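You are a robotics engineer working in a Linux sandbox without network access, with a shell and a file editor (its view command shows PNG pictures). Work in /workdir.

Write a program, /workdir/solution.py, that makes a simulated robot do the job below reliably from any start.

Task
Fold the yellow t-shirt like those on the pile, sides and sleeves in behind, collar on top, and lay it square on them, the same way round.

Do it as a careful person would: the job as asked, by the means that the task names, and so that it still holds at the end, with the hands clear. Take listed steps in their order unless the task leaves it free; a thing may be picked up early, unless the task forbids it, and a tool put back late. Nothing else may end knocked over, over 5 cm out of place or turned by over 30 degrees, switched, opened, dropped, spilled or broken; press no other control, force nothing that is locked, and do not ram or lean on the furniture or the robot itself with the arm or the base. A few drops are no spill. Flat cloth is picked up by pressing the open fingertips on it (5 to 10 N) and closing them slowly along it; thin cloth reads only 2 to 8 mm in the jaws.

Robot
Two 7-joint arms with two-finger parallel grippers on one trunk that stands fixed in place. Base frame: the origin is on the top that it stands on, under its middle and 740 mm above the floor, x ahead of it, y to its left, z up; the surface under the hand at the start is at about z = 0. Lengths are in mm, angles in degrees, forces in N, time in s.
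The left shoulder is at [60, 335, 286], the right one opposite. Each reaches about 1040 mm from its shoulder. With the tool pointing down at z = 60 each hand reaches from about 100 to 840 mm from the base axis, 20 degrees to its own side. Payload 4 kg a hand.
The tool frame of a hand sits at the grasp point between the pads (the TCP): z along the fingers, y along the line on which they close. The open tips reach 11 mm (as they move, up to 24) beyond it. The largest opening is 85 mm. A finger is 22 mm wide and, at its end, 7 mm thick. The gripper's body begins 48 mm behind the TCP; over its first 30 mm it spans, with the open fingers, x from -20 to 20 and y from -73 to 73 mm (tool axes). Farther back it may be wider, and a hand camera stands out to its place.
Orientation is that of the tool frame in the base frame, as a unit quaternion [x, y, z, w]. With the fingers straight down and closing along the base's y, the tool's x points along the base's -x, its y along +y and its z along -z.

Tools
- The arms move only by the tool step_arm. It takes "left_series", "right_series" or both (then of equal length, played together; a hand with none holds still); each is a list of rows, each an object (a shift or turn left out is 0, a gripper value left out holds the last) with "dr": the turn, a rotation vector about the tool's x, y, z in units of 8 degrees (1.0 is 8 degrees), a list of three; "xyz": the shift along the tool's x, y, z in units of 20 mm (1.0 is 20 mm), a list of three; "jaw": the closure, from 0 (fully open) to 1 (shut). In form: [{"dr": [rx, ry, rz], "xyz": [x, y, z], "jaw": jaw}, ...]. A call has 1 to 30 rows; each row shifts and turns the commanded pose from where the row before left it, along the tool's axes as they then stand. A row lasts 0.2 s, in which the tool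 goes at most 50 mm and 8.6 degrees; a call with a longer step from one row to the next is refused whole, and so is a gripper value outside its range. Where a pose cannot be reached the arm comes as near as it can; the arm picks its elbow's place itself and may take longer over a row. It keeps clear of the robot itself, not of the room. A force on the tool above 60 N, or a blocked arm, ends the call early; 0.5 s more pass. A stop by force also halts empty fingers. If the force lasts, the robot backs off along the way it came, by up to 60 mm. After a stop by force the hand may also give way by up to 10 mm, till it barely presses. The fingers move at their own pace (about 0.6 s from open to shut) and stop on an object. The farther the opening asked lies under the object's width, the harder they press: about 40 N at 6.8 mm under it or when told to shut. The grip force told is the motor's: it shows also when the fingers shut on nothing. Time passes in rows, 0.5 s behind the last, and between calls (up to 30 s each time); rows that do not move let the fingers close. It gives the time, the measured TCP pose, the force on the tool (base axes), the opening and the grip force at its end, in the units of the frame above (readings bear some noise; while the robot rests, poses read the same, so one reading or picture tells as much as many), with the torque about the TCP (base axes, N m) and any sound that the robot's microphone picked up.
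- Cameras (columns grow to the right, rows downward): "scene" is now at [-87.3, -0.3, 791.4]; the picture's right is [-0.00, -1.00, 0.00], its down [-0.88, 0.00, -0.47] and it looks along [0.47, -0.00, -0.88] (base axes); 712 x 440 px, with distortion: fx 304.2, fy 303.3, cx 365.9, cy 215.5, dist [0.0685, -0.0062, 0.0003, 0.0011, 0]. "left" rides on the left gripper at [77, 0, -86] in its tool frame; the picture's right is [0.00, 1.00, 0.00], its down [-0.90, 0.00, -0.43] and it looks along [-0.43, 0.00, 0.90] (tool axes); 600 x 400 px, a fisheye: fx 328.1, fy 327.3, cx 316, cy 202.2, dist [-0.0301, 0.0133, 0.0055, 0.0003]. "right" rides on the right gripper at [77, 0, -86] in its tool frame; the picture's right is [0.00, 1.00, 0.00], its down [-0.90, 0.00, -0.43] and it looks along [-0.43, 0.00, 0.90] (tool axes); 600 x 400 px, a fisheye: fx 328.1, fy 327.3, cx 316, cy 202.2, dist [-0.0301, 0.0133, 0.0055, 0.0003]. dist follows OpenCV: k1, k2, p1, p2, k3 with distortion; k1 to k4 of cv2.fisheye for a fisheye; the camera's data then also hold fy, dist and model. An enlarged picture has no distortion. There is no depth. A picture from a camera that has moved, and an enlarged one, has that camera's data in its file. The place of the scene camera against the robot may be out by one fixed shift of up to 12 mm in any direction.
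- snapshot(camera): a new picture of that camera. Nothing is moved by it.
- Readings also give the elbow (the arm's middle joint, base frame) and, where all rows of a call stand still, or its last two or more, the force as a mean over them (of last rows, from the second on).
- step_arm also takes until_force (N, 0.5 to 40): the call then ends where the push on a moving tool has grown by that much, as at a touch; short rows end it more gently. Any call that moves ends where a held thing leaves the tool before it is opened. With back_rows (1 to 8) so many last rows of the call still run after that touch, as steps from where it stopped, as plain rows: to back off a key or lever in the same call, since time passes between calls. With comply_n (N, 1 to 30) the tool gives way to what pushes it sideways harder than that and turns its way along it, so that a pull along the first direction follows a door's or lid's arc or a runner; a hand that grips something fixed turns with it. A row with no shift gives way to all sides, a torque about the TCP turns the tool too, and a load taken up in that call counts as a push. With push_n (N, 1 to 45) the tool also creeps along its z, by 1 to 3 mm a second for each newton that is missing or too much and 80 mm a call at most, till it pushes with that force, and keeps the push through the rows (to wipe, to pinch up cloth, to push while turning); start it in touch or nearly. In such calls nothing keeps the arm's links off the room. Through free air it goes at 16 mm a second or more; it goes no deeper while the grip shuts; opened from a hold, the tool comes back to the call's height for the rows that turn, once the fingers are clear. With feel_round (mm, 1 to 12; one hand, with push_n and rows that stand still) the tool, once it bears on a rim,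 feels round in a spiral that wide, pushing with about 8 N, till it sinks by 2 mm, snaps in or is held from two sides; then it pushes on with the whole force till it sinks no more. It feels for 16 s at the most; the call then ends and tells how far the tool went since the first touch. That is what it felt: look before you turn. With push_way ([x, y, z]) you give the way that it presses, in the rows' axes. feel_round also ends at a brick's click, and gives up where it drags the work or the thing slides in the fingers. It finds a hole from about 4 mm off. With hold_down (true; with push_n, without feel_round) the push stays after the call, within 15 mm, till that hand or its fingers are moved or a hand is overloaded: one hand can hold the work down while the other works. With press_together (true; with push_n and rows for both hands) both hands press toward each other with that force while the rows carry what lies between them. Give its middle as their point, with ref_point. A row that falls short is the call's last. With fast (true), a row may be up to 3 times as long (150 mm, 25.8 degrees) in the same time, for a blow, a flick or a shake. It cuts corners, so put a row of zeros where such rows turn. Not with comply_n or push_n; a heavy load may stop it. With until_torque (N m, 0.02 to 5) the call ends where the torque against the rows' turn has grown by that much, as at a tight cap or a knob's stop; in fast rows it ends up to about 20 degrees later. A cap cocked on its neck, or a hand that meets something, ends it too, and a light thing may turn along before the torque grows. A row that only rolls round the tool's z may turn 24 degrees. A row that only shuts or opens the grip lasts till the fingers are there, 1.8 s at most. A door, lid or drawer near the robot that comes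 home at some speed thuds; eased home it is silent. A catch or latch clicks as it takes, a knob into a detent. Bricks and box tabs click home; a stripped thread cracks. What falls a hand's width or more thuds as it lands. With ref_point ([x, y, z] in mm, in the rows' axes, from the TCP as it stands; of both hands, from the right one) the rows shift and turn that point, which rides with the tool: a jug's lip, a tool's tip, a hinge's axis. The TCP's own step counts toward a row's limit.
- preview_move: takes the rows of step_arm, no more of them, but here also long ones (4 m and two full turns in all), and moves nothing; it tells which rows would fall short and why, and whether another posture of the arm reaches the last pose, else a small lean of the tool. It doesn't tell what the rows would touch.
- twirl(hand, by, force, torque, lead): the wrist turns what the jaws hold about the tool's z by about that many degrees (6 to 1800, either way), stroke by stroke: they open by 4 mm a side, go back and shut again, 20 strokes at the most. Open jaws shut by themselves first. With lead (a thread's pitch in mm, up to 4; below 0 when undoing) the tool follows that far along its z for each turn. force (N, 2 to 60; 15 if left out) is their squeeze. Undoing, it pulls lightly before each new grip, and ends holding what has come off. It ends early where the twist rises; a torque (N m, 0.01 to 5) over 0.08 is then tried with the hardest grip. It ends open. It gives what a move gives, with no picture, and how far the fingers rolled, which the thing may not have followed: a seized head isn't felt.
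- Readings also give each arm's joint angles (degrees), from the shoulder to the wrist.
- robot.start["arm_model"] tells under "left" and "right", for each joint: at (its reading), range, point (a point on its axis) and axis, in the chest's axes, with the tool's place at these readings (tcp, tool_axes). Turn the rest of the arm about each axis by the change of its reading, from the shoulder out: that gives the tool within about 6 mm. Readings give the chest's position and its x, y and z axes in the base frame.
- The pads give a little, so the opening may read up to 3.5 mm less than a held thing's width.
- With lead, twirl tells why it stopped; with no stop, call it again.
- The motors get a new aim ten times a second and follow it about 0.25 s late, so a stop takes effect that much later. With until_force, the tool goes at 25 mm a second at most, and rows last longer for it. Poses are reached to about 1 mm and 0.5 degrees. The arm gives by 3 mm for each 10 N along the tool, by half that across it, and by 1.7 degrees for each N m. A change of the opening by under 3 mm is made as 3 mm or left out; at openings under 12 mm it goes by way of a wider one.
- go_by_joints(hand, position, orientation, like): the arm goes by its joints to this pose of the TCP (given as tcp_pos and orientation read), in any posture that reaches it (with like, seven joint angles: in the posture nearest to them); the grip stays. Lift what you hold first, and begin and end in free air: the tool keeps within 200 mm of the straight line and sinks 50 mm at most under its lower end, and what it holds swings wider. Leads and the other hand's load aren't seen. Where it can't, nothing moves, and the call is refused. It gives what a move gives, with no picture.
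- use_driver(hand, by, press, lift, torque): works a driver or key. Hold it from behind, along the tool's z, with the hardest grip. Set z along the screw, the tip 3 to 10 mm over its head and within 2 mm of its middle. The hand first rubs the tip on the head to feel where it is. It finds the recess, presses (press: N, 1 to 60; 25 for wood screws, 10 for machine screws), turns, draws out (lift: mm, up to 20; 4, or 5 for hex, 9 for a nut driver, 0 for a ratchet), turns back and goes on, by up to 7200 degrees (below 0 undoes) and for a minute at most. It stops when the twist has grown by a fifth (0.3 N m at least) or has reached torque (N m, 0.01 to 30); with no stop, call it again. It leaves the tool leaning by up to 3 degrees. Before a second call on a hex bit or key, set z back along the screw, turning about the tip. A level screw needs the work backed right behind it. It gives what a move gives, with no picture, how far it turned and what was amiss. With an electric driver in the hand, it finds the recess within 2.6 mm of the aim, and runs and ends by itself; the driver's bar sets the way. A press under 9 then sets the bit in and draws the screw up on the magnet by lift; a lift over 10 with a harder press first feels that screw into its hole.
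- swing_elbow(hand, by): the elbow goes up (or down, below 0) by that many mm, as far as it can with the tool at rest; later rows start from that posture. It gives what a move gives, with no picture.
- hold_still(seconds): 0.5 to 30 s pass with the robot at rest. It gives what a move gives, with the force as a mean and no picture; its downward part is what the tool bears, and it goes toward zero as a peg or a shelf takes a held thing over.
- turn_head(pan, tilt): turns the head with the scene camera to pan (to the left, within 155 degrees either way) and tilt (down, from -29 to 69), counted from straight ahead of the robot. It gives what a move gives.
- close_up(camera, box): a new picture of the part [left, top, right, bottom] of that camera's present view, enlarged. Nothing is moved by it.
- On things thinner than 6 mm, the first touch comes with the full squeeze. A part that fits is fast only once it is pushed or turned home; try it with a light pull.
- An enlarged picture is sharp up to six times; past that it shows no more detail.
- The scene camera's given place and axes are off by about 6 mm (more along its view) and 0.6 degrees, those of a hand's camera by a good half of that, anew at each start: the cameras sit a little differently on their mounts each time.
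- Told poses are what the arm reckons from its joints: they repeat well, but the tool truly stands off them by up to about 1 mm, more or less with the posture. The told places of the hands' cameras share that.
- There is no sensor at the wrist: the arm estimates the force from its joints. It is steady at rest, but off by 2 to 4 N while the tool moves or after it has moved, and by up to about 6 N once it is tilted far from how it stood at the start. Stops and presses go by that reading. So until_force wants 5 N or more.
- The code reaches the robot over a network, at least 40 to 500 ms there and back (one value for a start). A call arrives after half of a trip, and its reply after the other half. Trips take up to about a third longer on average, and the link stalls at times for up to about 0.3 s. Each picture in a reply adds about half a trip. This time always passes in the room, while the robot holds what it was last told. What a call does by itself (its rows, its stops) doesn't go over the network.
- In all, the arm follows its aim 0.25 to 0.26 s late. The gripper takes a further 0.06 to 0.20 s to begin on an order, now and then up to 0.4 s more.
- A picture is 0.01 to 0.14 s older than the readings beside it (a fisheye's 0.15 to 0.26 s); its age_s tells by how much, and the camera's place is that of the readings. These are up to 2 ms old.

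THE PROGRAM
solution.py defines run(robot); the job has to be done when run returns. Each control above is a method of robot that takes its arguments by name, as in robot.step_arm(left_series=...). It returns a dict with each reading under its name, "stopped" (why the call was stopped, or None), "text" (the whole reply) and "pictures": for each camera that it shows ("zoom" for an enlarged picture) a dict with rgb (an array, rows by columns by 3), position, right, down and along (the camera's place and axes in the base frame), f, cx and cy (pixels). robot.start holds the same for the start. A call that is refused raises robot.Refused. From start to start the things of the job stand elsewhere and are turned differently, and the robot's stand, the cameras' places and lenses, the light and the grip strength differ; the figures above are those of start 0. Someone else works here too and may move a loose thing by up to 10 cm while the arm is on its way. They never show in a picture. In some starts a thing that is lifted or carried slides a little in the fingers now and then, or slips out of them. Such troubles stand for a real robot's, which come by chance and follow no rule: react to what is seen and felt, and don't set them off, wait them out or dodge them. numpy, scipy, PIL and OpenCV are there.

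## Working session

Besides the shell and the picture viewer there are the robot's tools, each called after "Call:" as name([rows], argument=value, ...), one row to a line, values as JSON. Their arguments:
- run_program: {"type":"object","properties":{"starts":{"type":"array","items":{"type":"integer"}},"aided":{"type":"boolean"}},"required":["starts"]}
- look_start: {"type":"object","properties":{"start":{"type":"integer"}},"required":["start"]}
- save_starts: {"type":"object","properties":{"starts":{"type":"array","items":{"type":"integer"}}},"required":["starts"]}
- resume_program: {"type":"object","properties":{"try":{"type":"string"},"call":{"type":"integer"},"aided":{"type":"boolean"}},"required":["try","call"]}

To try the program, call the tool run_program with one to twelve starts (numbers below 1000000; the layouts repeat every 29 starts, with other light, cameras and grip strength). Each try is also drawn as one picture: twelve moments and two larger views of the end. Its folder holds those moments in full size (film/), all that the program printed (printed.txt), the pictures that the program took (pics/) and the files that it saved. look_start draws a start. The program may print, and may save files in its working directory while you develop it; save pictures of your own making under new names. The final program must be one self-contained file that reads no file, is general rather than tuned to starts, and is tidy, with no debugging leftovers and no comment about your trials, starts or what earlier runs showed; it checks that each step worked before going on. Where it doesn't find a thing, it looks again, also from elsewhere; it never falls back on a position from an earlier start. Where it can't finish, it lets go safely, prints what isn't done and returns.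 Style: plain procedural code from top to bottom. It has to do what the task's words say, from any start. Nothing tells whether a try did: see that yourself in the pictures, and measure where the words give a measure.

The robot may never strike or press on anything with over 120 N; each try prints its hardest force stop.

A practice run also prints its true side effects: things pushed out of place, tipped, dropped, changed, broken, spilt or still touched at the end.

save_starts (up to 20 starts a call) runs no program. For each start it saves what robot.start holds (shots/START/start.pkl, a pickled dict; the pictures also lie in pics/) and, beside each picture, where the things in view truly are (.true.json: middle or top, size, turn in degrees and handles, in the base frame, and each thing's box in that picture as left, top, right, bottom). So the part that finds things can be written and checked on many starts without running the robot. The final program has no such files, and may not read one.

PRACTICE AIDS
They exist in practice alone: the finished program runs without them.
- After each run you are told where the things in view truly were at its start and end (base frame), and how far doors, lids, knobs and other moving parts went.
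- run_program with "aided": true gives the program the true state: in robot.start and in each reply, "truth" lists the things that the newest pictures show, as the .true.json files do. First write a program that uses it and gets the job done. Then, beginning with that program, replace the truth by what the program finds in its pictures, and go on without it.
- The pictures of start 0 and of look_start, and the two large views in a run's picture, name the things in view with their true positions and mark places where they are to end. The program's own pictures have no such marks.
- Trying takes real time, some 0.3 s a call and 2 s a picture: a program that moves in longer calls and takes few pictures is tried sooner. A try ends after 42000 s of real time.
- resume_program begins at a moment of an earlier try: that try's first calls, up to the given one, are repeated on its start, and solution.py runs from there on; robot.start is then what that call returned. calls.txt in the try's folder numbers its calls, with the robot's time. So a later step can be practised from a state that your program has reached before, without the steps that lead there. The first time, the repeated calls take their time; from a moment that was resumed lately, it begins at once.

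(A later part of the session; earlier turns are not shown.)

```bash
cd /workdir && cat steps.py; cat starts.py | head -30
```

```text
def picture(camera):
    return S['robot'].snapshot(camera=camera)['pictures'][camera]


def peek(*cams):
    for c in cams: picture(c)


def shift():
    """What the hands' cameras have found the scene camera to be off by."""
    return np.median(S['shifts'], 0) if S['shifts'] else np.zeros(2)


def corrected(p):
    return {**p, 'position': p['position'] + np.r_[shift(), 0], 'shift': shift()}


def look(z=4.0, xs=(60, 620), ys=(-330, 390)):
    uv = project(S['scene'], [[x, y, 0] for x in xs for y in ys])
    size = np.array(S['scene']['rgb'].shape[1::-1]) - 1
    box = np.r_[np.maximum(uv.min(0), 0), np.minimum(uv.max(0), size)].astype(int).tolist()
    r = S['robot'].close_up(camera='scene', box=box)
    truth(r)
    S['picture'] = corrected(r['pictures']['zoom'])
    S['edge'] = S['edge seen'] + shift()[0]
    return see_shirt(S['picture'], z)


def holds(hand):
    return 1.0 < S['last'][hand + '_finger_gap'] < 25


def pinch(plan, gap=50, inward=None, level=4.0, slope=0, spread=40.0):
    """Presses the open fingertips on the cloth and closes them along it. With inward, the finger on that side stays put.
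    Gives how far each hand found the cloth from where the scene camera showed it."""
    low, found = {}, {}
    for h, a in plan.items():
        a = a.copy()
        a[:2] += 6 * np.clip(a[4:] / 5, -1, 1) * abs(unit(a[4:]))
        if inward:
            a[4:] += slope * inward[h]
        a[:2] -= 20 * tool_axis(a)[:2]
        a[2] = 0.8 - rotation(a).apply([[x, y, tip_reach(gap)] for x in (-11, 11) for y in (-gap / 2, gap / 2)])[:, 2].min()
        low[h] = a
    travel({h: a + 80 * UP for h, a in low.items()}, gap)
    raise_elbows(plan)
    if has_moved(picture('scene')) and V.get('moved'):
        raise Missed('the shirt has been moved')
    for h in plan:
        found[h], agreement = register(picture(h), plan[h][:2], level, spread)
        log('  register', h, found[h], round(float(agreement), 2))
        if agreement < 0.55 or abs(found[h]).max() > 40:
            raise Missed('the shirt is not where it was seen')
        if agreement > 0.96:
            S['shifts'].append(S['picture']['shift'] + found[h])
        low[h][:2] += found[h]
    move({h: [a + 20 * UP, a + 7 * UP, a] for h, a in low.items()})
    show('pressed')
    aims, gaps = {}, np.linspace(gap, 0, 5)[1:]
    for h, a in low.items():
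        ease = np.clip((S['last'][h + '_wrist_force'][2] - 8) * 0.3, -1.5, 10)
        rise = [max(tip_reach(g), tip_reach(gaps[0]) + 1.05 * i) - tip_reach(gap) + ease for i, g in enumerate(gaps)]
        rise += [rise[-1] + z for z in (1.05, 2.1, 9)]
        way = np.r_[inward[h] * (gap / 2 - 2), 0, 0, 0, 0] if inward else np.zeros(6)
        aims[h] = [a + z * UP + way * min(1, (i + 1) / 4) for i, z in enumerate(rise)]
    play(aims, dict(enumerate(gaps)))
    show('pinched')
    if not all(holds(h) for h in plan):
        raise Missed('the fingers did not catch the cloth')
    return found


def release(way, gap=50, reach=10):
    """Opens the jaws, draws them off the cloth along way and parks the hands."""
    def place(h, stage):
        out, up, upright = stage
        return tips(S[h]) + np.r_[np.multiply(way, reach * out), up], S[h][3], S[h][4:] * (1 - upright)

    move(course(HANDS, place, [(0, 1.1, 0), (0, 2.2, 0), (.4, 3.3, 0), (.8, 6, 0), (1, 25, 0), (1, 125, .4)]), gap)
    park(HANDS)
    show('clear')


def let_go():
    """After a failed step: lays what is still held down in the middle of the table and parks the hands."""
    for h in HANDS:
        sync(h)
    held = [h for h in HANDS if holds(h) and S[h][2] > 70]
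    free = [h for h in HANDS if h not in held]
    if free:
        move({h: [S[h] + z * UP for z in (1.1, 2.2, 6, max(25, 160 - S[h][2]))] for h in free}, 50, strict=False)
        park(free)
    if held:
        middle, z = np.mean([S[h][:2] for h in held], 0), max(S[h][2] for h in held)
        y = max(10, S['pile']['origin'][1] + 360)
        stages = [(*middle, max(z, 330)), (440, y, max(z, 330)), (360, y, 200), (200, y, 50)]
        move(course(held, lambda h, p: (p + np.r_[S[h][:2] - middle, 0], S[h][3], np.zeros(2)), stages), strict=False)
        move({h: [S[h] + z * UP for z in (1.1, 2.2, 6, 110)] for h in held}, 50, strict=False)
        park(held)


def sag():
    """How far the edge of the hanging shirt sags between the hands."""
    L, R = S['left'], S['right']
    view = colours(picture('scene'), L[0], np.arange(L[1] + 120, R[1] - 120, -2.), np.arange(L[2] + 40, 0, -2.)[:, None])
    return 2.0 * np.argmax(largest(is_yellow(view))[:, 85:-85], axis=0).max() - 40


def plan_hold(pts, a, b, hem):
    """Plans a pinch of corner a by the left hand and of corner b by the right.
    The hem is pinched across the side seams, any other corner from both its edges."""
    way, turn = unit(b - a), wrap(90 - bearing(a - b))
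    if hem:
        inward = {h: SIDE[h] * way for h in HANDS}
        grips = {h: (c + 14 * (inward[h] + left_of(way)), bearing(left_of(way)), turn) for h, c in zip(HANDS, (a, b))}
    else:
        inward, corners = None, {h: corner(pts, c) for h, c in zip(HANDS, (a, b))}
        grips = {h: (p, bearing(v), turn + wrap(-90 * SIDE[h] - bearing(v) - turn)) for h, (p, v) in corners.items()}
    plan, cost = plan_pinch(grips, 10 if hem else 40)
    cost += 0.3 * abs(turn) + 4 * max(0, abs(turn) - 125) + 30 * max(0, max(g[0][0] for g in grips.values()) - S['edge'] + 18)
    return plan, {h: plan[h][3] + grips[h][2] for h in HANDS}, inward, cost


def spread_out(yaws, kind, splay):
    """Lifts the shirt, lets it hang beyond the table's far edge and draws it back over that edge. Gives where the held edge lies."""
    L, R = tips(S['left'])[:2], tips(S['right'])[:2]
    start, edge = 90 + wrap(bearing(L - R) - 90), S['edge']
    span = norm(L - R) + (V['span'] if kind == 'hem' else 25)
    x = max(135, edge - {'ends': 400, 'side': 345, 'hem': 390}[kind])
    y = max(S['pile']['origin'][1] + max(360, 145 + span / 2), min(10, 160 - span / 2))

    def rising(h, z, k):
        middle = (L + R) / 2 * (1 - k) + np.array([470, y]) * k
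        p = middle + SIDE[h] * heading(start + (90 - start) * k) * (norm(L - R) * (1 - k) + span * k) / 2
        return aim(h, [*p, z], S[h][3] * (1 - k) + yaws[h] * k, S[h][4:] * (1 - k), True)

    def level(h, x, z, k=0):
        return aim(h, [x, y + SIDE[h] * span / 2, z], yaws[h] + k * splay * SIDE[h], at_tips=True)

    move({h: [rising(h, z, k) for z, k in ((106, 0), (266, .33), (386, .67), (456, 1))] for h in HANDS})
    show('lifted')
    if kind == 'ends' and span < 400:
        droop = sag()
        log('sag', droop, 'span', round(span))
        span += np.clip(droop - 15, 0, 40)
    if kind == 'hem': log('sag', sag(), 'span', round(span))
    stages = [(edge + 70, 436, 0), (edge + 50, 126, 0), (edge - 80, 51, .3), (x + 50, 24, 1), (x, 14, 1)]
    move({h: [level(h, *stage) for stage in stages] for h in HANDS})
    show('laid')
    release([-1, 0])
    return np.array([x, y])


def coverage(shirt, f, polygon):
    """The part of this polygon of the shirt's pattern that is cloth, as far as it lies on the table."""
    area = np.zeros_like(shirt['mask'])
    cv2.fillPoly(area, [([Y1, X1] - world(f, polygon)[:, ::-1]).astype(np.int32)], 1)
    area[:int(X1 - S['edge'] + 5)] = 0
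    return (area & shirt['mask']).sum() / max(area.sum(), 1)


def lies_flat(shirt, hem):
    """The shirt's own axes and size if it lies spread out, face down, with its hem toward the robot."""
    if hem is None or shirt['face up'] or abs(wrap(bearing(hem[1] - hem[0]) + 90)) > 25:
        return None
    f = frame(shirt['points'], left_of(unit(hem[1] - hem[0])), 200)
    body = HALF[[0, 1, 4, 5]]
    cover = coverage(shirt, f, np.vstack([body, body[::-1] * [-1, 1]]))
    uv = local(f, shirt['points'])
    sleeves = uv[(abs(uv[:, 0]) > f['width'] / 2 + 18) & (uv[:, 1] > 190), 1]
    log('  flat?', f, round(cover, 3), 'sleeves', uv[:, 0].max().round(), uv[:, 0].min().round(), sleeves.min() if len(sleeves) else None)
    if cover < 0.88 or not 278 < f['width'] < 340 or len(sleeves) == 0:
        return None
    by_armpits = HALF[:, 1].max() - np.clip(248 - sleeves.min(), 0, 35)
    hangs_over = world(f, [0, f['length']])[0] > S['edge'] + 8
    return {**f, 'length': by_armpits if hangs_over else f['length'] + 3}


def unfold():
    """Takes the shirt by two corners and spreads it, by better corners each time, till it lies flat."""
    expected = None
    for _ in range(7):
        shirt = look()
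        pts, hem = shirt['points'], find_hem(shirt, expected)
        flat = lies_flat(shirt, hem)
        if flat:
            return flat
        hull = cv2.convexHull(pts[pts[:, 0] < S['edge'] - 4].astype(np.float32))[:, 0].astype(float)
        a, b = hull[list(np.unravel_index(np.argmax(norm(hull[:, None] - hull)), (len(hull),) * 2))]
        pairs = [('ends', a, b, 400), ('ends', b, a, 400)]
        if hem:
            way = unit(hem[1] - hem[0])
            known = [('side', farthest(hull, left_of(way) - way), hem[0], 110), ('side', hem[1], farthest(hull, left_of(way) + way), 110)]
            if 255 < norm(hem[1] - hem[0]) < 345:
                known.append(('hem', hem[0], hem[1], 0))
            pairs += [(kind, b, a, cost) if shirt['face up'] else (kind, a, b, cost) for kind, a, b, cost in known]
        options = []
        for kind, a, b, cost in pairs:
            plan, yaws, inward, effort = plan_hold(pts, a, b, kind == 'hem' and V['B'])
            log('  option', kind, a, b, round(cost + effort))
            options.append((cost + effort, kind, plan, yaws, inward))
        _, kind, plan, yaws, inward = min(options, key=lambda o: o[0])
        log('chosen', kind, plan, yaws)
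        pinch(plan, 40 if inward else 50, inward)
        laid = spread_out(yaws, kind, 0 if inward else 35)
        expected = {'hem': laid, 'side': laid + [130, 190], 'ends': None}[kind]
    raise Trouble('the shirt does not come to lie flat')


def turn_over(travels, inward, leans, level):
    """Carries the held edge over in a low arc, each hand by its own distance."""
    def place(h, k):
        return (np.r_[tips(S[h])[:2] + inward * travels[h] * k, level + 0.4 * (travels[h] + 10) * (1 - abs(2 * k - 1) ** 1.6)],
                S[h][3], S[h][4:] * (1 - k) - inward * leans[h] * k)

    move(course(HANDS, place, np.linspace(.1, 1, 10)))
    show('over')


def fold_side(flat, side):
    """Folds one side and its sleeve onto the back."""
    pts = look(6)['points']
    f, width = frame(pts, flat['axis'], 200), S['pile']['width'] - 6
    uv = local(f, pts[pts[:, 0] < S['edge'] - 25]) * [side, 1]
    inward, gap = -side * left_of(f['axis']), V['gap']
    crease = f['width'] / 2 - (flat['width'] - width) / 2
    top = uv[(uv[:, 1] > 275) & (uv[:, 1] < 380)]
    sleeve = top[np.argmax(top[:, 0] - 0.15 * abs(top[:, 1] - 345))] - [gap / 2 - 5, 0]
    v = border(uv, 1, f['width'] / 2 - 22)[0] + V['v']
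    hem = np.array([border(uv, 0, v, 10)[1] - gap / 2 + 5, v])
    far, near = HANDS[::side]
    creases = {far: crease, near: crease - V['taper']}
    if side < 0:
        creases[far] = (crease + border(uv, 0, 300, 30)[0] + width + 4) / 2
    plan, cost = plan_pinch({h: (world(f, p * [side, 1]), bearing(f['axis']), 0) for h, p in ((far, sleeve), (near, hem))}, 15)
    log('side', side, f, sleeve, hem, creases, plan, cost)
    found = pinch(plan, gap, {h: inward for h in HANDS})
    travels = {h: 2 * (world(f, [side * creases[h], 0]) + found[h] - tips(S[h])[:2]) @ inward - 10 for h in HANDS}
    turn_over(travels, inward, {far: 35, near: V['lean']}, 14)
    peek(near)
    release(inward, 30, V['reach'])


def fold_up(flat):
    """Lays the hem onto the shoulders."""
    pts = look(8)['points']
    f = frame(pts, flat['axis'], 360)
    uv = local(f, pts)
    log('strip', f, [border(uv, 0, v).round().tolist() for v in (20, 60, 120, 200, 280, 350)])
    across = dict(zip(HANDS[::-1], border(uv, 0, 25, 10) + [20, -20]))
    grips = {h: (world(f, [u, border(uv, 1, u, 10)[0] + 14]), bearing(f['axis']) + 90, 0) for h, u in across.items()}
    plan, cost = plan_pinch(grips, 15)
    log('up', plan, cost)
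    found = pinch(plan, 40, {h: f['axis'] for h in HANDS}, 9, 4)
    bend = flat['length'] - S['pile']['length'] - 4
    travels = {h: 2 * (bend - local(f, tips(S[h])[:2] - found[h])[1]) - 50 for h in HANDS}
    turn_over(travels, f['axis'], {h: 35 for h in HANDS}, 22)
    uv = local(f, look(10)['points'])
    seen = {h: border(uv, 1, u, 10)[0] for h, u in across.items()}
    pull = {h: np.clip(2 * (bend - seen[h]) - 6, -5, 60) for h in HANDS}
    log('bend', bend, seen, pull)
    move(course(HANDS, lambda h, k: (tips(S[h]) + np.r_[k * pull[h] * f['axis'], 0], S[h][3], S[h][4:]), (.5, 1)))
    peek(*HANDS)
    release(f['axis'], 30, V['reach'])


def stack(flat):
    """Takes the folded shirt by its bend and lays it on the pile, which turns it collar up."""
    pts = look(14)['points']
    f = frame(pts, flat['axis'], 160)
    uv = local(f, pts)
    S['pile'] = pile = find_pile(corrected(picture('scene'))) or S['pile']
    across = dict(zip(HANDS[::-1], border(uv, 0, 35, 10) + [26, -26]))
    grips = {h: (world(f, [u, border(uv, 1, u, 10)[0] + 16]), bearing(f['axis']) + 90, 0) for h, u in across.items()}
    plan, cost = plan_pinch(grips, 10)
    log('bundle', f, 'pile', pile, 'stack', plan, cost)
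    pinch(plan, 44, {h: f['axis'] for h in HANDS}, 14, 10)
    apart = tips(S['left'])[:2] - tips(S['right'])[:2]
    hang, turn = pile['length'] - 25, wrap(bearing(-pile['axis']) + 90 - bearing(apart))

    def lifted(h, stage):
        return np.r_[tips(S[h])[:2] + stage[0] * f['axis'], stage[1]], S[h][3], S[h][4:] * 0.5

    def above(h, stage):
        v, z, lean = stage
        return np.r_[world(pile, [-SIDE[h] * norm(apart) / 2, v]), 42 + z], plan[h][3] + turn, pile['axis'] * lean

    move(course(HANDS, lifted, [(0.3 * hang, 0.6 * hang), (0.4 * hang, hang + 90)]))
    show('up'); peek('scene')
    move(course(HANDS, above, [(hang + 45, hang + 50, 22)]), step=35)
    show('across'); peek('scene', 'right')
    move(course(HANDS, above, [(hang + 45, hang + 25, 22), (hang + 30, hang, 22), (50, 45, 34), (24, 22, 40)]), step=30)
    show('stacked'); peek('scene')
    release(-pile['axis'], 34, 45)


def run(robot):
    S.update(robot=robot, last=robot.start, shifts=[], t0=time.time())
    i = [0, 1, 2, 3, 4, 5, 7, 9, 12, 15, 18, 22].index(which(robot))
    V.update(B=i % 4 != 3, span=12 if i % 4 == 3 else (4, 14)[i % 2], v=(14, 45)[i // 2 % 2], gap=(40, 30)[i // 4 % 2], lean=(20, 0, 35)[i % 3], reach=(40, 24)[i // 6], taper=5)
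    log(V)
    for h in HANDS:
        sync(h)
    call('turn_head', pan=0, tilt=52)
    park(HANDS)
    S['scene'] = picture('scene')
    S['edge'] = S['edge seen'] = table_edge(S['scene'])
    S['pile'] = find_pile(S['scene'])
    log('edge', S['edge'], 'pile', S['pile'])
    done, flat = 0, None
    for _ in range(3):
        try:
            if done == 0:
                flat, done = unfold(), 1
                log('flat', flat)
            if done == 1:
                fold_side(flat, 1)
                done = 2
            if done == 2:
                fold_side(flat, -1)
                done = 3
            if done == 3:
                fold_up(flat)
                done = 4
            stack(flat)
            x, y = world(S['pile'], [0, 110])
            uv = local(S['pile'], look(55, (x - 170, x + 190), (y - 190, y + 170))['points'])
            log('final', uv.min(0), uv.max(0))
            move({'right': [aim('right', [x + 10, y, 370], 0)]}, 85)
            truth(robot.snapshot(camera='right'))
            return
        except Trouble as e:
            log('TROUBLE', e); show('end'); peek('scene')
            let_go()
            if not isinstance(e, Missed):
                if done: return
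                done = 0

V = {}
def which(robot):
    p = np.array(robot.start['left_tcp_pos'] + robot.start['right_tcp_pos'])
    return int(np.argmin(norm(np.array(STARTS) - p)))
STARTS = [[437, 142, 314, 429, -166, 355], [505, 281, 269, 453, -80, 312], [539, 67, 295, 403, -220, 363], [419, 466, 343, 458, -34, 258], [456, 57, 365, 499, -320, 287], [436, 145, 356, 423, -180, 319], [426, 173, 352, 439, -136, 294], [541, 430, 255, 376, 18, 336], [424, 178, 321, 432, -156, 293], [367, 277, 355, 450, -96, 295], [433, 152, 308, 433, -155, 338], [463, 445, 333, 376, -10, 306], [463, 285, 314, 455, -64, 273], [432, 156, 356, 487, -241, 310], [426, 172, 344, 480, -254, 262], [435, 148, 301, 481, -252, 298], [431, 161, 339, 440, -135, 321], [430, 163, 321, 440, -134, 350], [450, 94, 310, 437, -324, 255], [483, 355, 356, 446, -111, 263], [431, 159, 265, 495, -225, 294], [467, 419, 325, 375, 28, 358], [481, 470, 291, 456, -58, 265], [495, 299, 339, 373, -50, 294], [496, 221, 300, 412, -204, 357], [467, 278, 265, 373, -45, 322], [456, 53, 366, 458, -293, 353], [487, 402, 292, 535, -95, 258], [385, 251, 312, 374, -37, 316]]
```

```bash
cd /workdir && cat lg.sh; ls runs | tail -5; ls runs/011* | head -30; W=100 sh lg.sh 011 'new cloth' 0 1 2 3 4 5 7 9 12 15 18 22 | awk '{printf "%s ", $NF} END {print ""}'
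```

```text
# lg.sh run 'regex' starts...
r=$1; p=$2; shift; shift
for s in "$@"; do echo "== s$s"; grep -E "$p" runs/${r}_start$s/log.txt | sed -E "s/np.float64//g; s/array//g; s/([0-9]\.[0-9][0-9]?)[0-9]+/\1/g; s/ +/ /g; s/[()']//g; s/\. / /g; s/\.\]/]/g; s/\.,/,/g" | cut -c1-${W:-200}; done
011_start3
011_start4
011_start5
011_start7
011_start9
runs/011_start0:
calls.txt
film
film.png
log.txt
pics
printed.txt
solution.py

runs/011_start1:
calls.txt
film
film.png
log.txt
pics
printed.txt
solution.py

runs/011_start12:
calls.txt
film
film.png
log.txt
pics
printed.txt
solution.py

runs/011_start15:
calls.txt
film
s0 0 0 0 0 0 0 0 s1 0 0 0 0 0 0 0 s2 0 0 0 0 0 0 0 s3 0 0 0 0 0 s4 0 0 0 0 0 0 0 0 s5 0 0 0 0 0 0 0 s7 0 0 0 0 0 0 0 s9 0 0 0 0 0 0 0 0 0 0 0 0 0 0 0 0 0 0 0 0 0 0 s12 0 0 0 0 0 s15 0 0 0 0 0 0 0 s18 0 0 0 0 0 0 0 s22 0 0 0 0 0 0 0 
```

```bash
cd /workdir && cat rowsof.py mont.py crop.py fin.py; cat tools.py | head -60
```

```text
"""seq.py run starts width [from] : all rectified zooms of each start, a row each"""
import sys
from tools import *
run,starts,w=sys.argv[1],sys.argv[2].split(','),int(sys.argv[3]); a=int(sys.argv[4]) if len(sys.argv)>4 else 1
b=int(sys.argv[5]) if len(sys.argv)>5 else 99
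rows=[]
for s in starts:
    fs=sorted(glob.glob(f'runs/{run}_start{s}/pics/*zoom.png'))[a:b]; r=[]
    for f in fs:
        im=top(load(f),z=5,x0=60,x1=620,y0=-340,y1=380); im=cv2.resize(im,(w,int(im.shape[0]*w/im.shape[1])),interpolation=cv2.INTER_AREA)
        t=f's{s} '+os.path.basename(f)[:3]; cv2.putText(im,t,(4,im.shape[0]-6),0,.5,(0,0,0),3);cv2.putText(im,t,(4,im.shape[0]-6),0,.5,(255,255,255),1); r.append(im)
    if r: rows.append(r)
n=max(map(len,rows))
cv2.imwrite('v/a.jpg',tile(sum([r+[r[0]*0]*(n-len(r)) for r in rows],[]),n),[1,88])
"""mont.py ncol width  run:kind:idx,idx ...   (idx into the sorted list of that kind; 'all')"""
import sys
from tools import *
n,w=int(sys.argv[1]),int(sys.argv[2]); ims=[]
for a in sys.argv[3:]:
    run,kind,idx=a.split(':')
    for d in sorted(glob.glob('runs/'+run),key=lambda d:(d.split('_')[0],int(''.join(c for c in d.split('start')[1].split('_')[0] if c.isdigit()) or 0))):
        tv=kind.endswith('T'); k=kind.rstrip('T')
        fs=sorted(glob.glob(f'{d}/film/*.png')) if k=='film' else sorted(glob.glob(f'{d}/pics/*_{k}.png')) if k in('scene','zoom','left','right','*') else sorted(glob.glob(f'{d}/**/{k}*.*g',recursive=True))
        for i in (range(len(fs)) if idx=='all' else map(int,idx.split(','))):
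            try: f=fs[i]
            except IndexError: continue
            im=top(load(f),z=5,x0=40,x1=600,y0=-500,y1=450,s=1) if tv else cv2.imread(f)
            im=cv2.resize(im,(w,int(im.shape[0]*w/im.shape[1])),interpolation=cv2.INTER_AREA)
            t=d[5:].replace('start','s')+' '+os.path.basename(f)[:-4]
            cv2.putText(im,t,(4,im.shape[0]-6),0,.5,(0,0,0),3);cv2.putText(im,t,(4,im.shape[0]-6),0,.5,(255,255,255),1)
            ims.append(im)
cv2.imwrite('v/a.jpg',tile(ims,n),[1,88]); print(len(ims))
"""crop.py ncol scale x0 x1 y0 y1 z run:kind:nums ... rectified crops; nums are the picture numbers"""
import sys
from tools import *
n,s=int(sys.argv[1]),float(sys.argv[2]); x0,x1,y0,y1,z=map(float,sys.argv[3:8]); ims=[]
for a in sys.argv[8:]:
    run,kind,idx=a.split(':')
    for d in sorted(glob.glob('runs/'+run),key=lambda d:(d.split('_')[0],int(''.join(c for c in d.split('start')[1].split('_')[0] if c.isdigit()) or 0))):
        fs=sorted(glob.glob(f'{d}/pics/*_{kind}.png'))
        for i in idx.split(','):
            try: f=[g for g in fs if os.path.basename(g).startswith(i[1:])][0] if i[0]=='n' else fs[int(i)]
            except IndexError: continue
            im=top(load(f),z=z,x0=x0,x1=x1,y0=y0,y1=y1,s=s)
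            t=d[5:].replace('start','s')+' '+os.path.basename(f)[:-4]
            cv2.putText(im,t,(4,im.shape[0]-6),0,.5,(0,0,0),3);cv2.putText(im,t,(4,im.shape[0]-6),0,.5,(255,255,255),1)
            ims.append(im)
cv2.imwrite('v/a.jpg',tile(ims,n),[1,88]); print(len(ims))
"""fin.py run [starts]: final views against the pile's true outline"""
import sys,re,ast
from tools import *
run=sys.argv[1]; ims=[]
ds=sorted(glob.glob(f'runs/{run}_start*'),key=lambda d:int(d.split('start')[1]))
for d in ds:
    T=[l for l in open(d+'/log.txt') if l.startswith('     T')]
    red=ast.literal_eval([l for l in T if 'red' in l][-1][20:]); y=ast.literal_eval([l for l in T if 'yellow' in l][-1][20:])
    c=np.array(red['centre'][:2])
    if np.linalg.norm(y['centre'][:2]-c)>80: continue
    C=np.array(y['corners'])[:,:2]-c
    C=C[np.argsort(np.arctan2(C[:,1],C[:,0]))]
    fin=[l for l in open(d+'/log.txt') if l.startswith(('final','bundle','bend','flat'))]
    print(d[5:],'corners',C.astype(int).tolist(),'neck',(y['neck'][:2]-c).astype(int),'top',y['top_z'],'|',fin[-1].strip()[:60])
    p=load(sorted(glob.glob(d+'/pics/*_right.png'))[-1]); s=1.1
    im=top(p,z=58,x0=c[0]-160,x1=c[0]+165,y0=c[1]-140,y1=c[1]+140,s=s,grid=False)
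    for m,col in ((0,(255,0,0)),(25,(0,0,255))):
        cv2.rectangle(im,(int((140-94.5-m)*s),int((165-114.5-m)*s)),(int((140+94.5+m)*s),int((165+114.5+m)*s)),col,1)
    cv2.putText(im,d[5:],(4,14),0,.5,(255,255,255),1)
    z=cv2.imread(sorted(glob.glob(d+'/pics/*_zoom.png'))[-1]); z=cv2.resize(z,(int(z.shape[1]*im.shape[0]/z.shape[0]),im.shape[0]),interpolation=cv2.INTER_AREA)
    w=z.shape[1]; ims.append(np.hstack([im,z[:,max(0,w//2-175):w//2+175]]))
cv2.imwrite('v/a.jpg',tile(ims,3),[1,88])
import numpy as np, cv2, json, pickle, glob, os
def project(p, P):
    d = np.asarray(P, float) - p['position']
    x, y, z = d @ np.asarray(p['right']), d @ np.asarray(p['down']), d @ np.asarray(p['along'])
    z = np.maximum(z, 1e-3)
    x, y = x / z, y / z
    k = p.get('dist')
    if p.get('model') == 'fisheye':
        r = np.maximum(np.hypot(x, y), 1e-9); t = np.arctan(r)
        s = t * (1 + k[0]*t**2 + k[1]*t**4 + k[2]*t**6 + k[3]*t**8) / r
        x, y = x*s, y*s
    elif k is not None:
        r2 = np.minimum(x*x + y*y, 4); s = 1 + k[0]*r2 + k[1]*r2**2 + k[4]*r2**3
        x, y = x*s + 2*k[2]*x*y + k[3]*(r2+2*x*x), y*s + k[2]*(r2+2*y*y) + 2*k[3]*x*y
    return np.stack([p['cx'] + p['f']*x, p['cy'] + p.get('fy', p['f'])*y], -1)
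def load(path):
    p = json.load(open(path.replace('.png', '.json')))
    p = {k: (np.array(v) if isinstance(v, list) else v) for k, v in p.items()}
    p['rgb'] = cv2.imread(path)[:, :, ::-1].copy()
    return p
def top(p, z=0, x0=-100, x1=700, y0=-700, y1=700, s=1.0, grid=True):
    X, Y = np.meshgrid(np.arange(x1, x0, -1/s), np.arange(y1, y0, -1/s), indexing='ij')
    uv = project(p, np.stack([X, Y, X*0+z], -1)).astype(np.float32)
    im = cv2.remap(p['rgb'], uv[..., 0], uv[..., 1], cv2.INTER_CUBIC)[:, :, ::-1].copy()
    if grid:
        for x in range(int(np.ceil(x0/100))*100, int(x1), 100):
            cv2.putText(im, str(x), (2, int((x1-x)*s)), 0, .4, (255,255,255), 1)
            for y in range(int(np.ceil(y0/100))*100, int(y1), 100):
                cv2.drawMarker(im, (int((y1-y)*s), int((x1-x)*s)), (255,255,255), 0, 6)
        for y in range(int(np.ceil(y0/100))*100, int(y1), 100):
            cv2.putText(im, str(y), (int((y1-y)*s)-12, 12), 0, .4, (255,255,255), 1)
    return im
def tile(ims, n, size=None):
    if size: ims=[cv2.resize(i,size,interpolation=cv2.INTER_AREA) for i in ims]
    h=max(i.shape[0] for i in ims); w=max(i.shape[1] for i in ims)
    ims=[cv2.copyMakeBorder(i,0,h-i.shape[0],0,w-i.shape[1],0) for i in ims]
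    while len(ims)%n: ims.append(ims[0]*0)
    return np.vstack([np.hstack(ims[k:k+n]) for k in range(0,len(ims),n)])
```

```bash
cd /workdir && W=330 sh lg.sh 011 '^bundle|^\[up|^\[across|^\[stacked' 0 5 15 1 7 22 | head -40; grep -A2 -E '^\[(up|across|stacked)' runs/011_start5/log.txt; grep -A2 -E '^\[(up|across|stacked)' runs/011_start1/log.txt; ls runs/011_start5/pics | grep png | tr '\n' ' '
```

```text
== s0
bundle {origin: [352.5, 7.9], axis: [1 , 0.1], width: 176.02, length: 227.44} pile {origin: [ 449.1, -376.7], axis: [-1, -0], width: 177.74, length: 214.71} stack {left: [370 , 75 , 25 , -86.8, 0.6, -10 ], right: [376.6, -57.4, 25 , -86.8, -0.6, 10 ]} 57.49
[up] t=196.7 real=3679 stop=
[across] t=201.0 real=3906 stop=
[stacked] t=205.0 real=4160 stop=
== s5
bundle {origin: [350.3, 11.4], axis: [1 , 0.2], width: 184.42, length: 234.90} pile {origin: [ 449.3, -382.8], axis: [-1, -0], width: 181.42, length: 217.46} stack {left: [358.5, 80.9, 25 , -80.8, 1.6, -9.9], right: [382.5, -50.8, 25 , -80.8, -1.6, 9.9]} 54.63
[up] t=211.5 real=3648 stop=
[across] t=216.2 real=3891 stop=
[stacked] t=220.6 real=4148 stop=
== s15
bundle {origin: [370.4, 24.2], axis: [1, 0], width: 185.16, length: 210.13} pile {origin: [ 449.1, -380.8], axis: [-1, -0], width: 181.65, length: 216.06} stack {left: [392 , 92.5, 25 , -87.3, 0.5, -10 ], right: [400.1, -41.8, 25 , -87.3, -0.5, 10 ]} 57.73
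[up] t=217.6 real=3940 stop=
[across] t=221.9 real=4167 stop=
[stacked] t=225.9 real=4374 stop=
== s1
bundle {origin: [355.9, 41.7], axis: [1, 0], width: 177.28, length: 219.49} pile {origin: [ 447.3, -326.1], axis: [-1, -0], width: 179.84, length: 213.33} stack {left: [371 , 105.7, 25 , -88.7, 0.2, -10 ], right: [377 , -24.2, 25 , -88.7, -0.2, 10 ]} 58.44
[up] t=215.0 real=3974 stop=
[across] t=219.4 real=4171 stop=
[stacked] t=223.9 real=4373 stop=
== s7
bundle {origin: [357.9, 96.5], axis: [1, 0], width: 179.85, length: 227.35} pile {origin: [ 452.9, -284.6], axis: [-1, -0], width: 179.67, length: 219.70} stack {left: [375 , 162.7, 25 , -87.1, 0.2, -5 ], right: [378.5, 33.3, 25 , -87.1, -0.7, 15 ]} 58.94
[up] t=236.6 real=4277 stop=
[across] t=241.2 real=4439 stop=
[stacked] t=246.5 real=4615 stop=
== s22
bundle {origin: [358.9, 65 ], axis: [ 1, -0], width: 181.57, length: 213.44} pile {origin: [ 455.2, -280.6], axis: [-1, -0], width: 178.42, length: 216.97} stack {left: [382.8, 131.3, 25 , 88.8, -0.2, -10 ], right: [376 , -3.6, 25 , 88.8, 0.2, 10 ]} 58.56
[up] t=220.0 real=3966 stop=
[across] t=224.6 real=4392 stop=
[stacked] t=229.5 real=4766 stop=
[up] t=211.5 real=3648 stop=
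     left [457, 92, 306, -81, 7, -10] F [-0.3, -1.9, -2.0] gap 7.5 elb [177, 328, 690] J [4, 17, -30, 91, 4, 64, 47]
     right [478, -32, 306, -81, 3, 12] F [-0.8, 0.7, -1.3] gap 10.5 elb [188, -232, 675] J [40, 22, 14, 81, -15, 70, -104]
[across] t=216.2 real=3891 stop=
     left [218, -326, 305, -88, -22, -19] F [-0.2, 0.0, -1.4] gap 7.2 elb [258, 78, 558] J [53, 50, -35, 42, 0, 80, 14]
     right [223, -453, 307, -88, -22, 5] F [1.0, 2.4, -1.8] gap 9.9 elb [84, -335, 706] J [5, 3, 35, 109, 5, 91, -59]
[stacked] t=220.6 real=4148 stop=
     left [430, -314, 84, -88, -18, -28] F [-1.4, -0.9, -0.9] gap 7.2 elb [379, 95, 427] J [37, 71, -36, 42, 2, 62, 40]
     right [443, -442, 82, -88, -40, -2] F [0.6, 1.5, -2.0] gap 9.6 elb [417, -316, 508] J [3, 58, 27, 74, -9, 90, -66]
[up] t=215.0 real=3974 stop=
     left [461, 106, 302, -89, 6, -11] F [-2.2, 1.1, -0.9] gap 8.1 elb [176, 331, 690] J [3, 16, -28, 92, 1, 63, 59]
     right [473, -24, 302, -89, 4, 11] F [0.2, 0.8, 0.9] gap 8.1 elb [167, -201, 672] J [52, 23, 30, 82, -21, 70, -107]
[across] t=219.4 real=4171 stop=
     left [222, -265, 302, -93, -22, -12] F [-2.1, 0.1, -0.5] gap 8.1 elb [257, 106, 583] J [50, 46, -33, 50, -1, 84, 20]
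     right [224, -396, 302, -93, -22, 12] F [0.7, 1.2, -2.1] gap 7.8 elb [83, -329, 706] J [20, 2, 47, 111, -2, 92, -66]
[stacked] t=223.9 real=4373 stop=
     left [431, -258, 85, -93, -22, -21] F [-1.1, -0.4, -1.1] gap 8.1 elb [385, 108, 436] J [35, 70, -33, 42, 0, 71, 46]
     right [440, -387, 82, -93, -40, -1] F [0.0, 0.2, -2.2] gap 7.8 elb [416, -247, 494] J [14, 60, 39, 77, -19, 92, -66]
000_left.png 000_right.png 000_scene.png 006_scene.png 007_zoom.png 010_scene.png 011_left.png 012_right.png 017_scene.png 024_zoom.png 027_scene.png 028_left.png 029_right.png 040_zoom.png 043_scene.png 044_left.png 045_right.png 050_scene.png 057_zoom.png 058_zoom.png 061_scene.png 062_left.png 063_right.png 068_right.png 073_zoom.png 075_scene.png 076_left.png 077_right.png 082_left.png 087_zoom.png 089_scene.png 090_left.png 091_right.png 095_zoom.png 098_left.png 099_right.png 104_zoom.png 105_scene.png 107_scene.png 108_left.png 109_right.png 113_scene.png 115_scene.png 116_right.png 118_scene.png 122_zoom.png 125_right.png 
```

```bash
cd /workdir && python mont.py 4 480 '011_start5:scene:-3,-2,-1' '011_start5:right:-2' '011_start0:scene:-3,-2,-1' '011_start0:right:-2' '011_start1:scene:-3,-2,-1' '011_start1:right:-2' '011_start22:scene:-3,-2,-1' '011_start22:right:-2'
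```

```text
16
```

View /workdir/v/a.jpg

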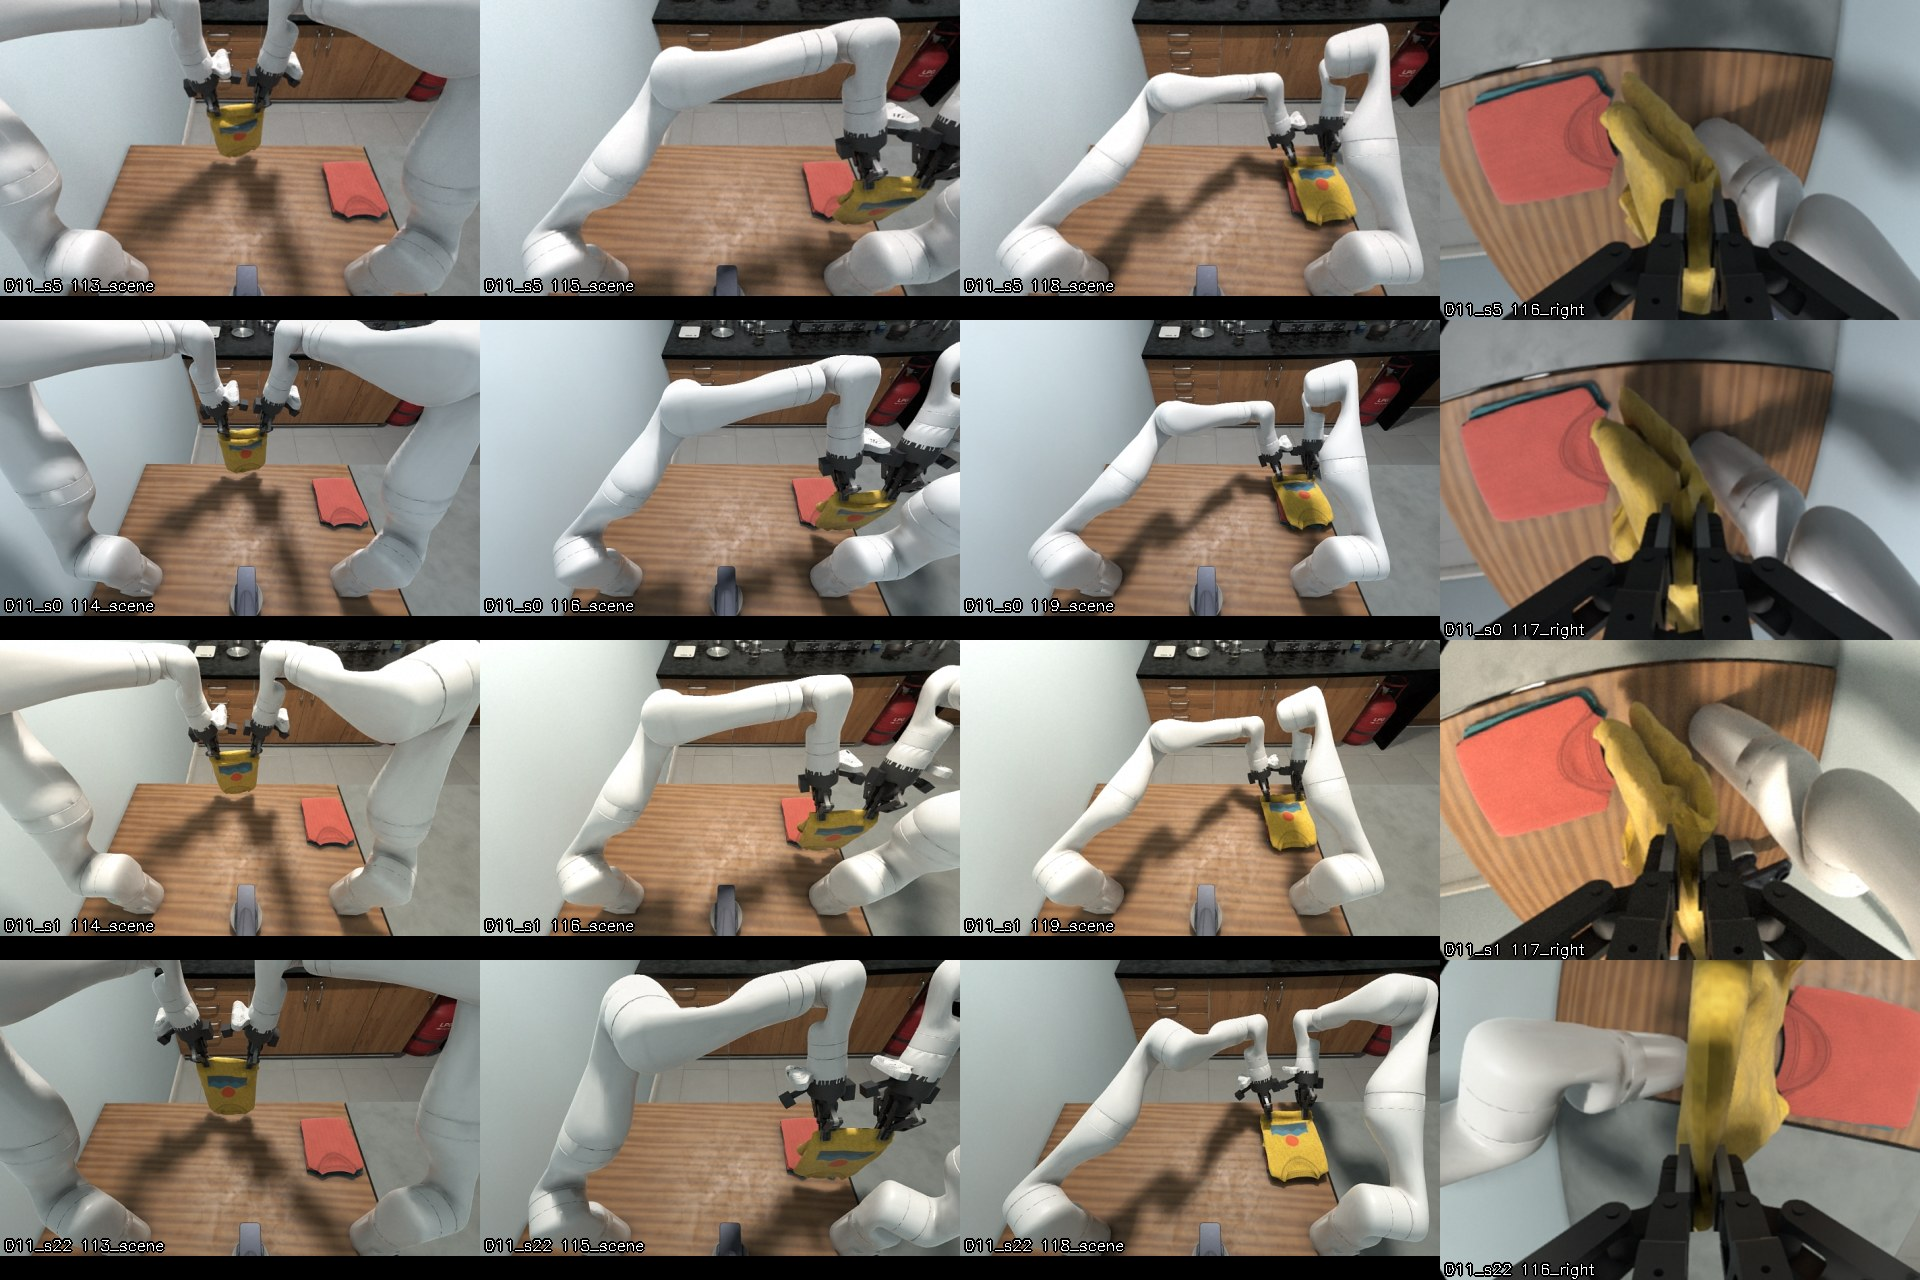

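```bash
cd /workdir && for s in 0 1 2 4 5 7 15 18 22 9; do echo "s$s"; grep -A2 -E '^\[(across|stacked)' runs/011_start$s/log.txt | grep -E 'left|right' | cut -c1-50 | tr -s ' ' | tr '\n' ' '; echo; done; python fin.py 011 | cut -c1-220; python crop.py 5 1.2 290 620 -140 220 14 '011_start0:zoom:-2' '011_start5:zoom:-2' '011_start15:zoom:-2' '011_start1:zoom:-2' '011_start2:zoom:-2' '011_start4:zoom:-2' '011_start7:zoom:-2' '011_start18:zoom:-2' '011_start22:zoom:-2' '011_start9:zoom:-2'
```

```text
s0
 left [220, -319, 304, -89, -18, -17] F [-1.0,  right [225, -445, 304, -89, -22, 5] F [0.4, 1  left [429, -309, 85, -89, -16, -25] F [-3.1,   right [442, -436, 82, -89, -40, -1] F [0.5, 1 
s1
 left [222, -265, 302, -93, -22, -12] F [-2.1,  right [224, -396, 302, -93, -22, 12] F [0.7,   left [431, -258, 85, -93, -22, -21] F [-1.1,   right [440, -387, 82, -93, -40, -1] F [0.0, 0 
s2
 left [180, -364, 305, -88, -22, -23] F [-1.2,  right [184, -503, 307, -88, -22, -1] F [0.0,   left [393, -356, 83, -88, -20, -31] F [-1.1,   right [404, -498, 82, -88, -40, -1] F [-2.2,  
s4
 left [172, -360, 305, -93, -18, -20] F [-0.6,  right [175, -496, 306, -93, -22, 0] F [-0.9,   left [384, -355, 85, -93, -16, -27] F [-1.3,   right [395, -493, 82, -93, -40, -1] F [-1.6,  
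s5
 left [218, -326, 305, -88, -22, -19] F [-0.2,  right [223, -453, 307, -88, -22, 5] F [1.0, 2  left [430, -314, 84, -88, -18, -28] F [-1.4,   right [443, -442, 82, -88, -40, -2] F [0.6, 1 
s7
 left [220, -229, 308, -86, -22, -13] F [1.6,   right [224, -353, 308, -86, -22, 11] F [-2.1,  left [438, -220, 84, -86, -26, -20] F [0.3, -  right [446, -343, 82, -86, -40, 2] F [-5.7, - 
s15
 left [219, -323, 305, -87, -20, -18] F [0.1,   right [225, -451, 305, -87, -22, 2] F [-0.3,   left [429, -312, 85, -87, -16, -26] F [0.8, 1  right [443, -441, 82, -87, -40, -2] F [-3.2,  
s18
 left [171, -364, 305, -89, -14, -20] F [-0.3,  right [175, -488, 306, -89, -22, 0] F [0.9, -  left [384, -358, 84, -89, -18, -28] F [-0.3,   right [394, -485, 82, -89, -40, 0] F [0.7, -0 
s22
 left [225, -221, 306, 93, -22, -10] F [-0.1,   right [229, -353, 306, 93, -22, 8] F [-2.1, 1  left [439, -212, 85, 93, -24, -17] F [-0.5, 1  right [448, -343, 82, 93, -40, -1] F [-1.1, 2 
s9
 left [170, -268, 305, -90, -22, -12] F [0.4,   right [173, -399, 305, -90, -22, 12] F [0.5,   left [384, -262, 85, -90, -26, -17] F [0.3, -  right [392, -389, 82, -90, -40, -1] F [0.3, - 
011_start0 corners [[-86, -104], [110, -82], [110, 97], [-114, 65]] neck [-108  -21] top 79.0 | final [-90.1 -18.8] [104.9 239.2]
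011_start1 corners [[-105, -89], [105, -79], [99, 100], [-120, 76]] neck [-120   -1] top 81.0 | final [-94.6 -10.5] [ 93.6 244.2]
011_start2 corners [[-83, -106], [122, -87], [109, 97], [-100, 77]] neck [-99  -7] top 82.0 | final [-91.4 -32.8] [113.1 231.1]
011_start4 corners [[-91, -96], [117, -79], [110, 96], [-112, 70]] neck [-107    2] top 78.0 | final [-91.9 -20. ] [108.6 231.9]
011_start5 corners [[-101, -107], [114, -84], [100, 93], [-126, 56]] neck [-119  -31] top 80.0 | final [-84.2 -18.2] [108.8 251.4]
011_start7 corners [[-112, -98], [110, -93], [101, 87], [-121, 74]] neck [-122  -10] top 79.0 | final [-82.5 -20.8] [109.4 255.6]
011_start9 corners [[-109, -96], [112, -81], [111, 95], [-110, 91]] neck [-120   -7] top 77.0 | final [-100.   -15.9] [ 98.5 247.2]
011_start15 corners [[-93, -109], [116, -78], [103, 94], [-119, 64]] neck [-115  -23] top 83.0 | final [-84.9 -28.6] [103.8 244.8]
011_start18 corners [[-108, -89], [111, -85], [112, 89], [-123, 74]] neck [-120    8] top 77.0 | final [-90.4 -19.6] [101.3 245.1]
011_start22 corners [[-105, -95], [116, -88], [112, 92], [-122, 82]] neck [-121   -8] top 75.0 | final [-100.2  -22.9] [100.3 250.9]
10
```

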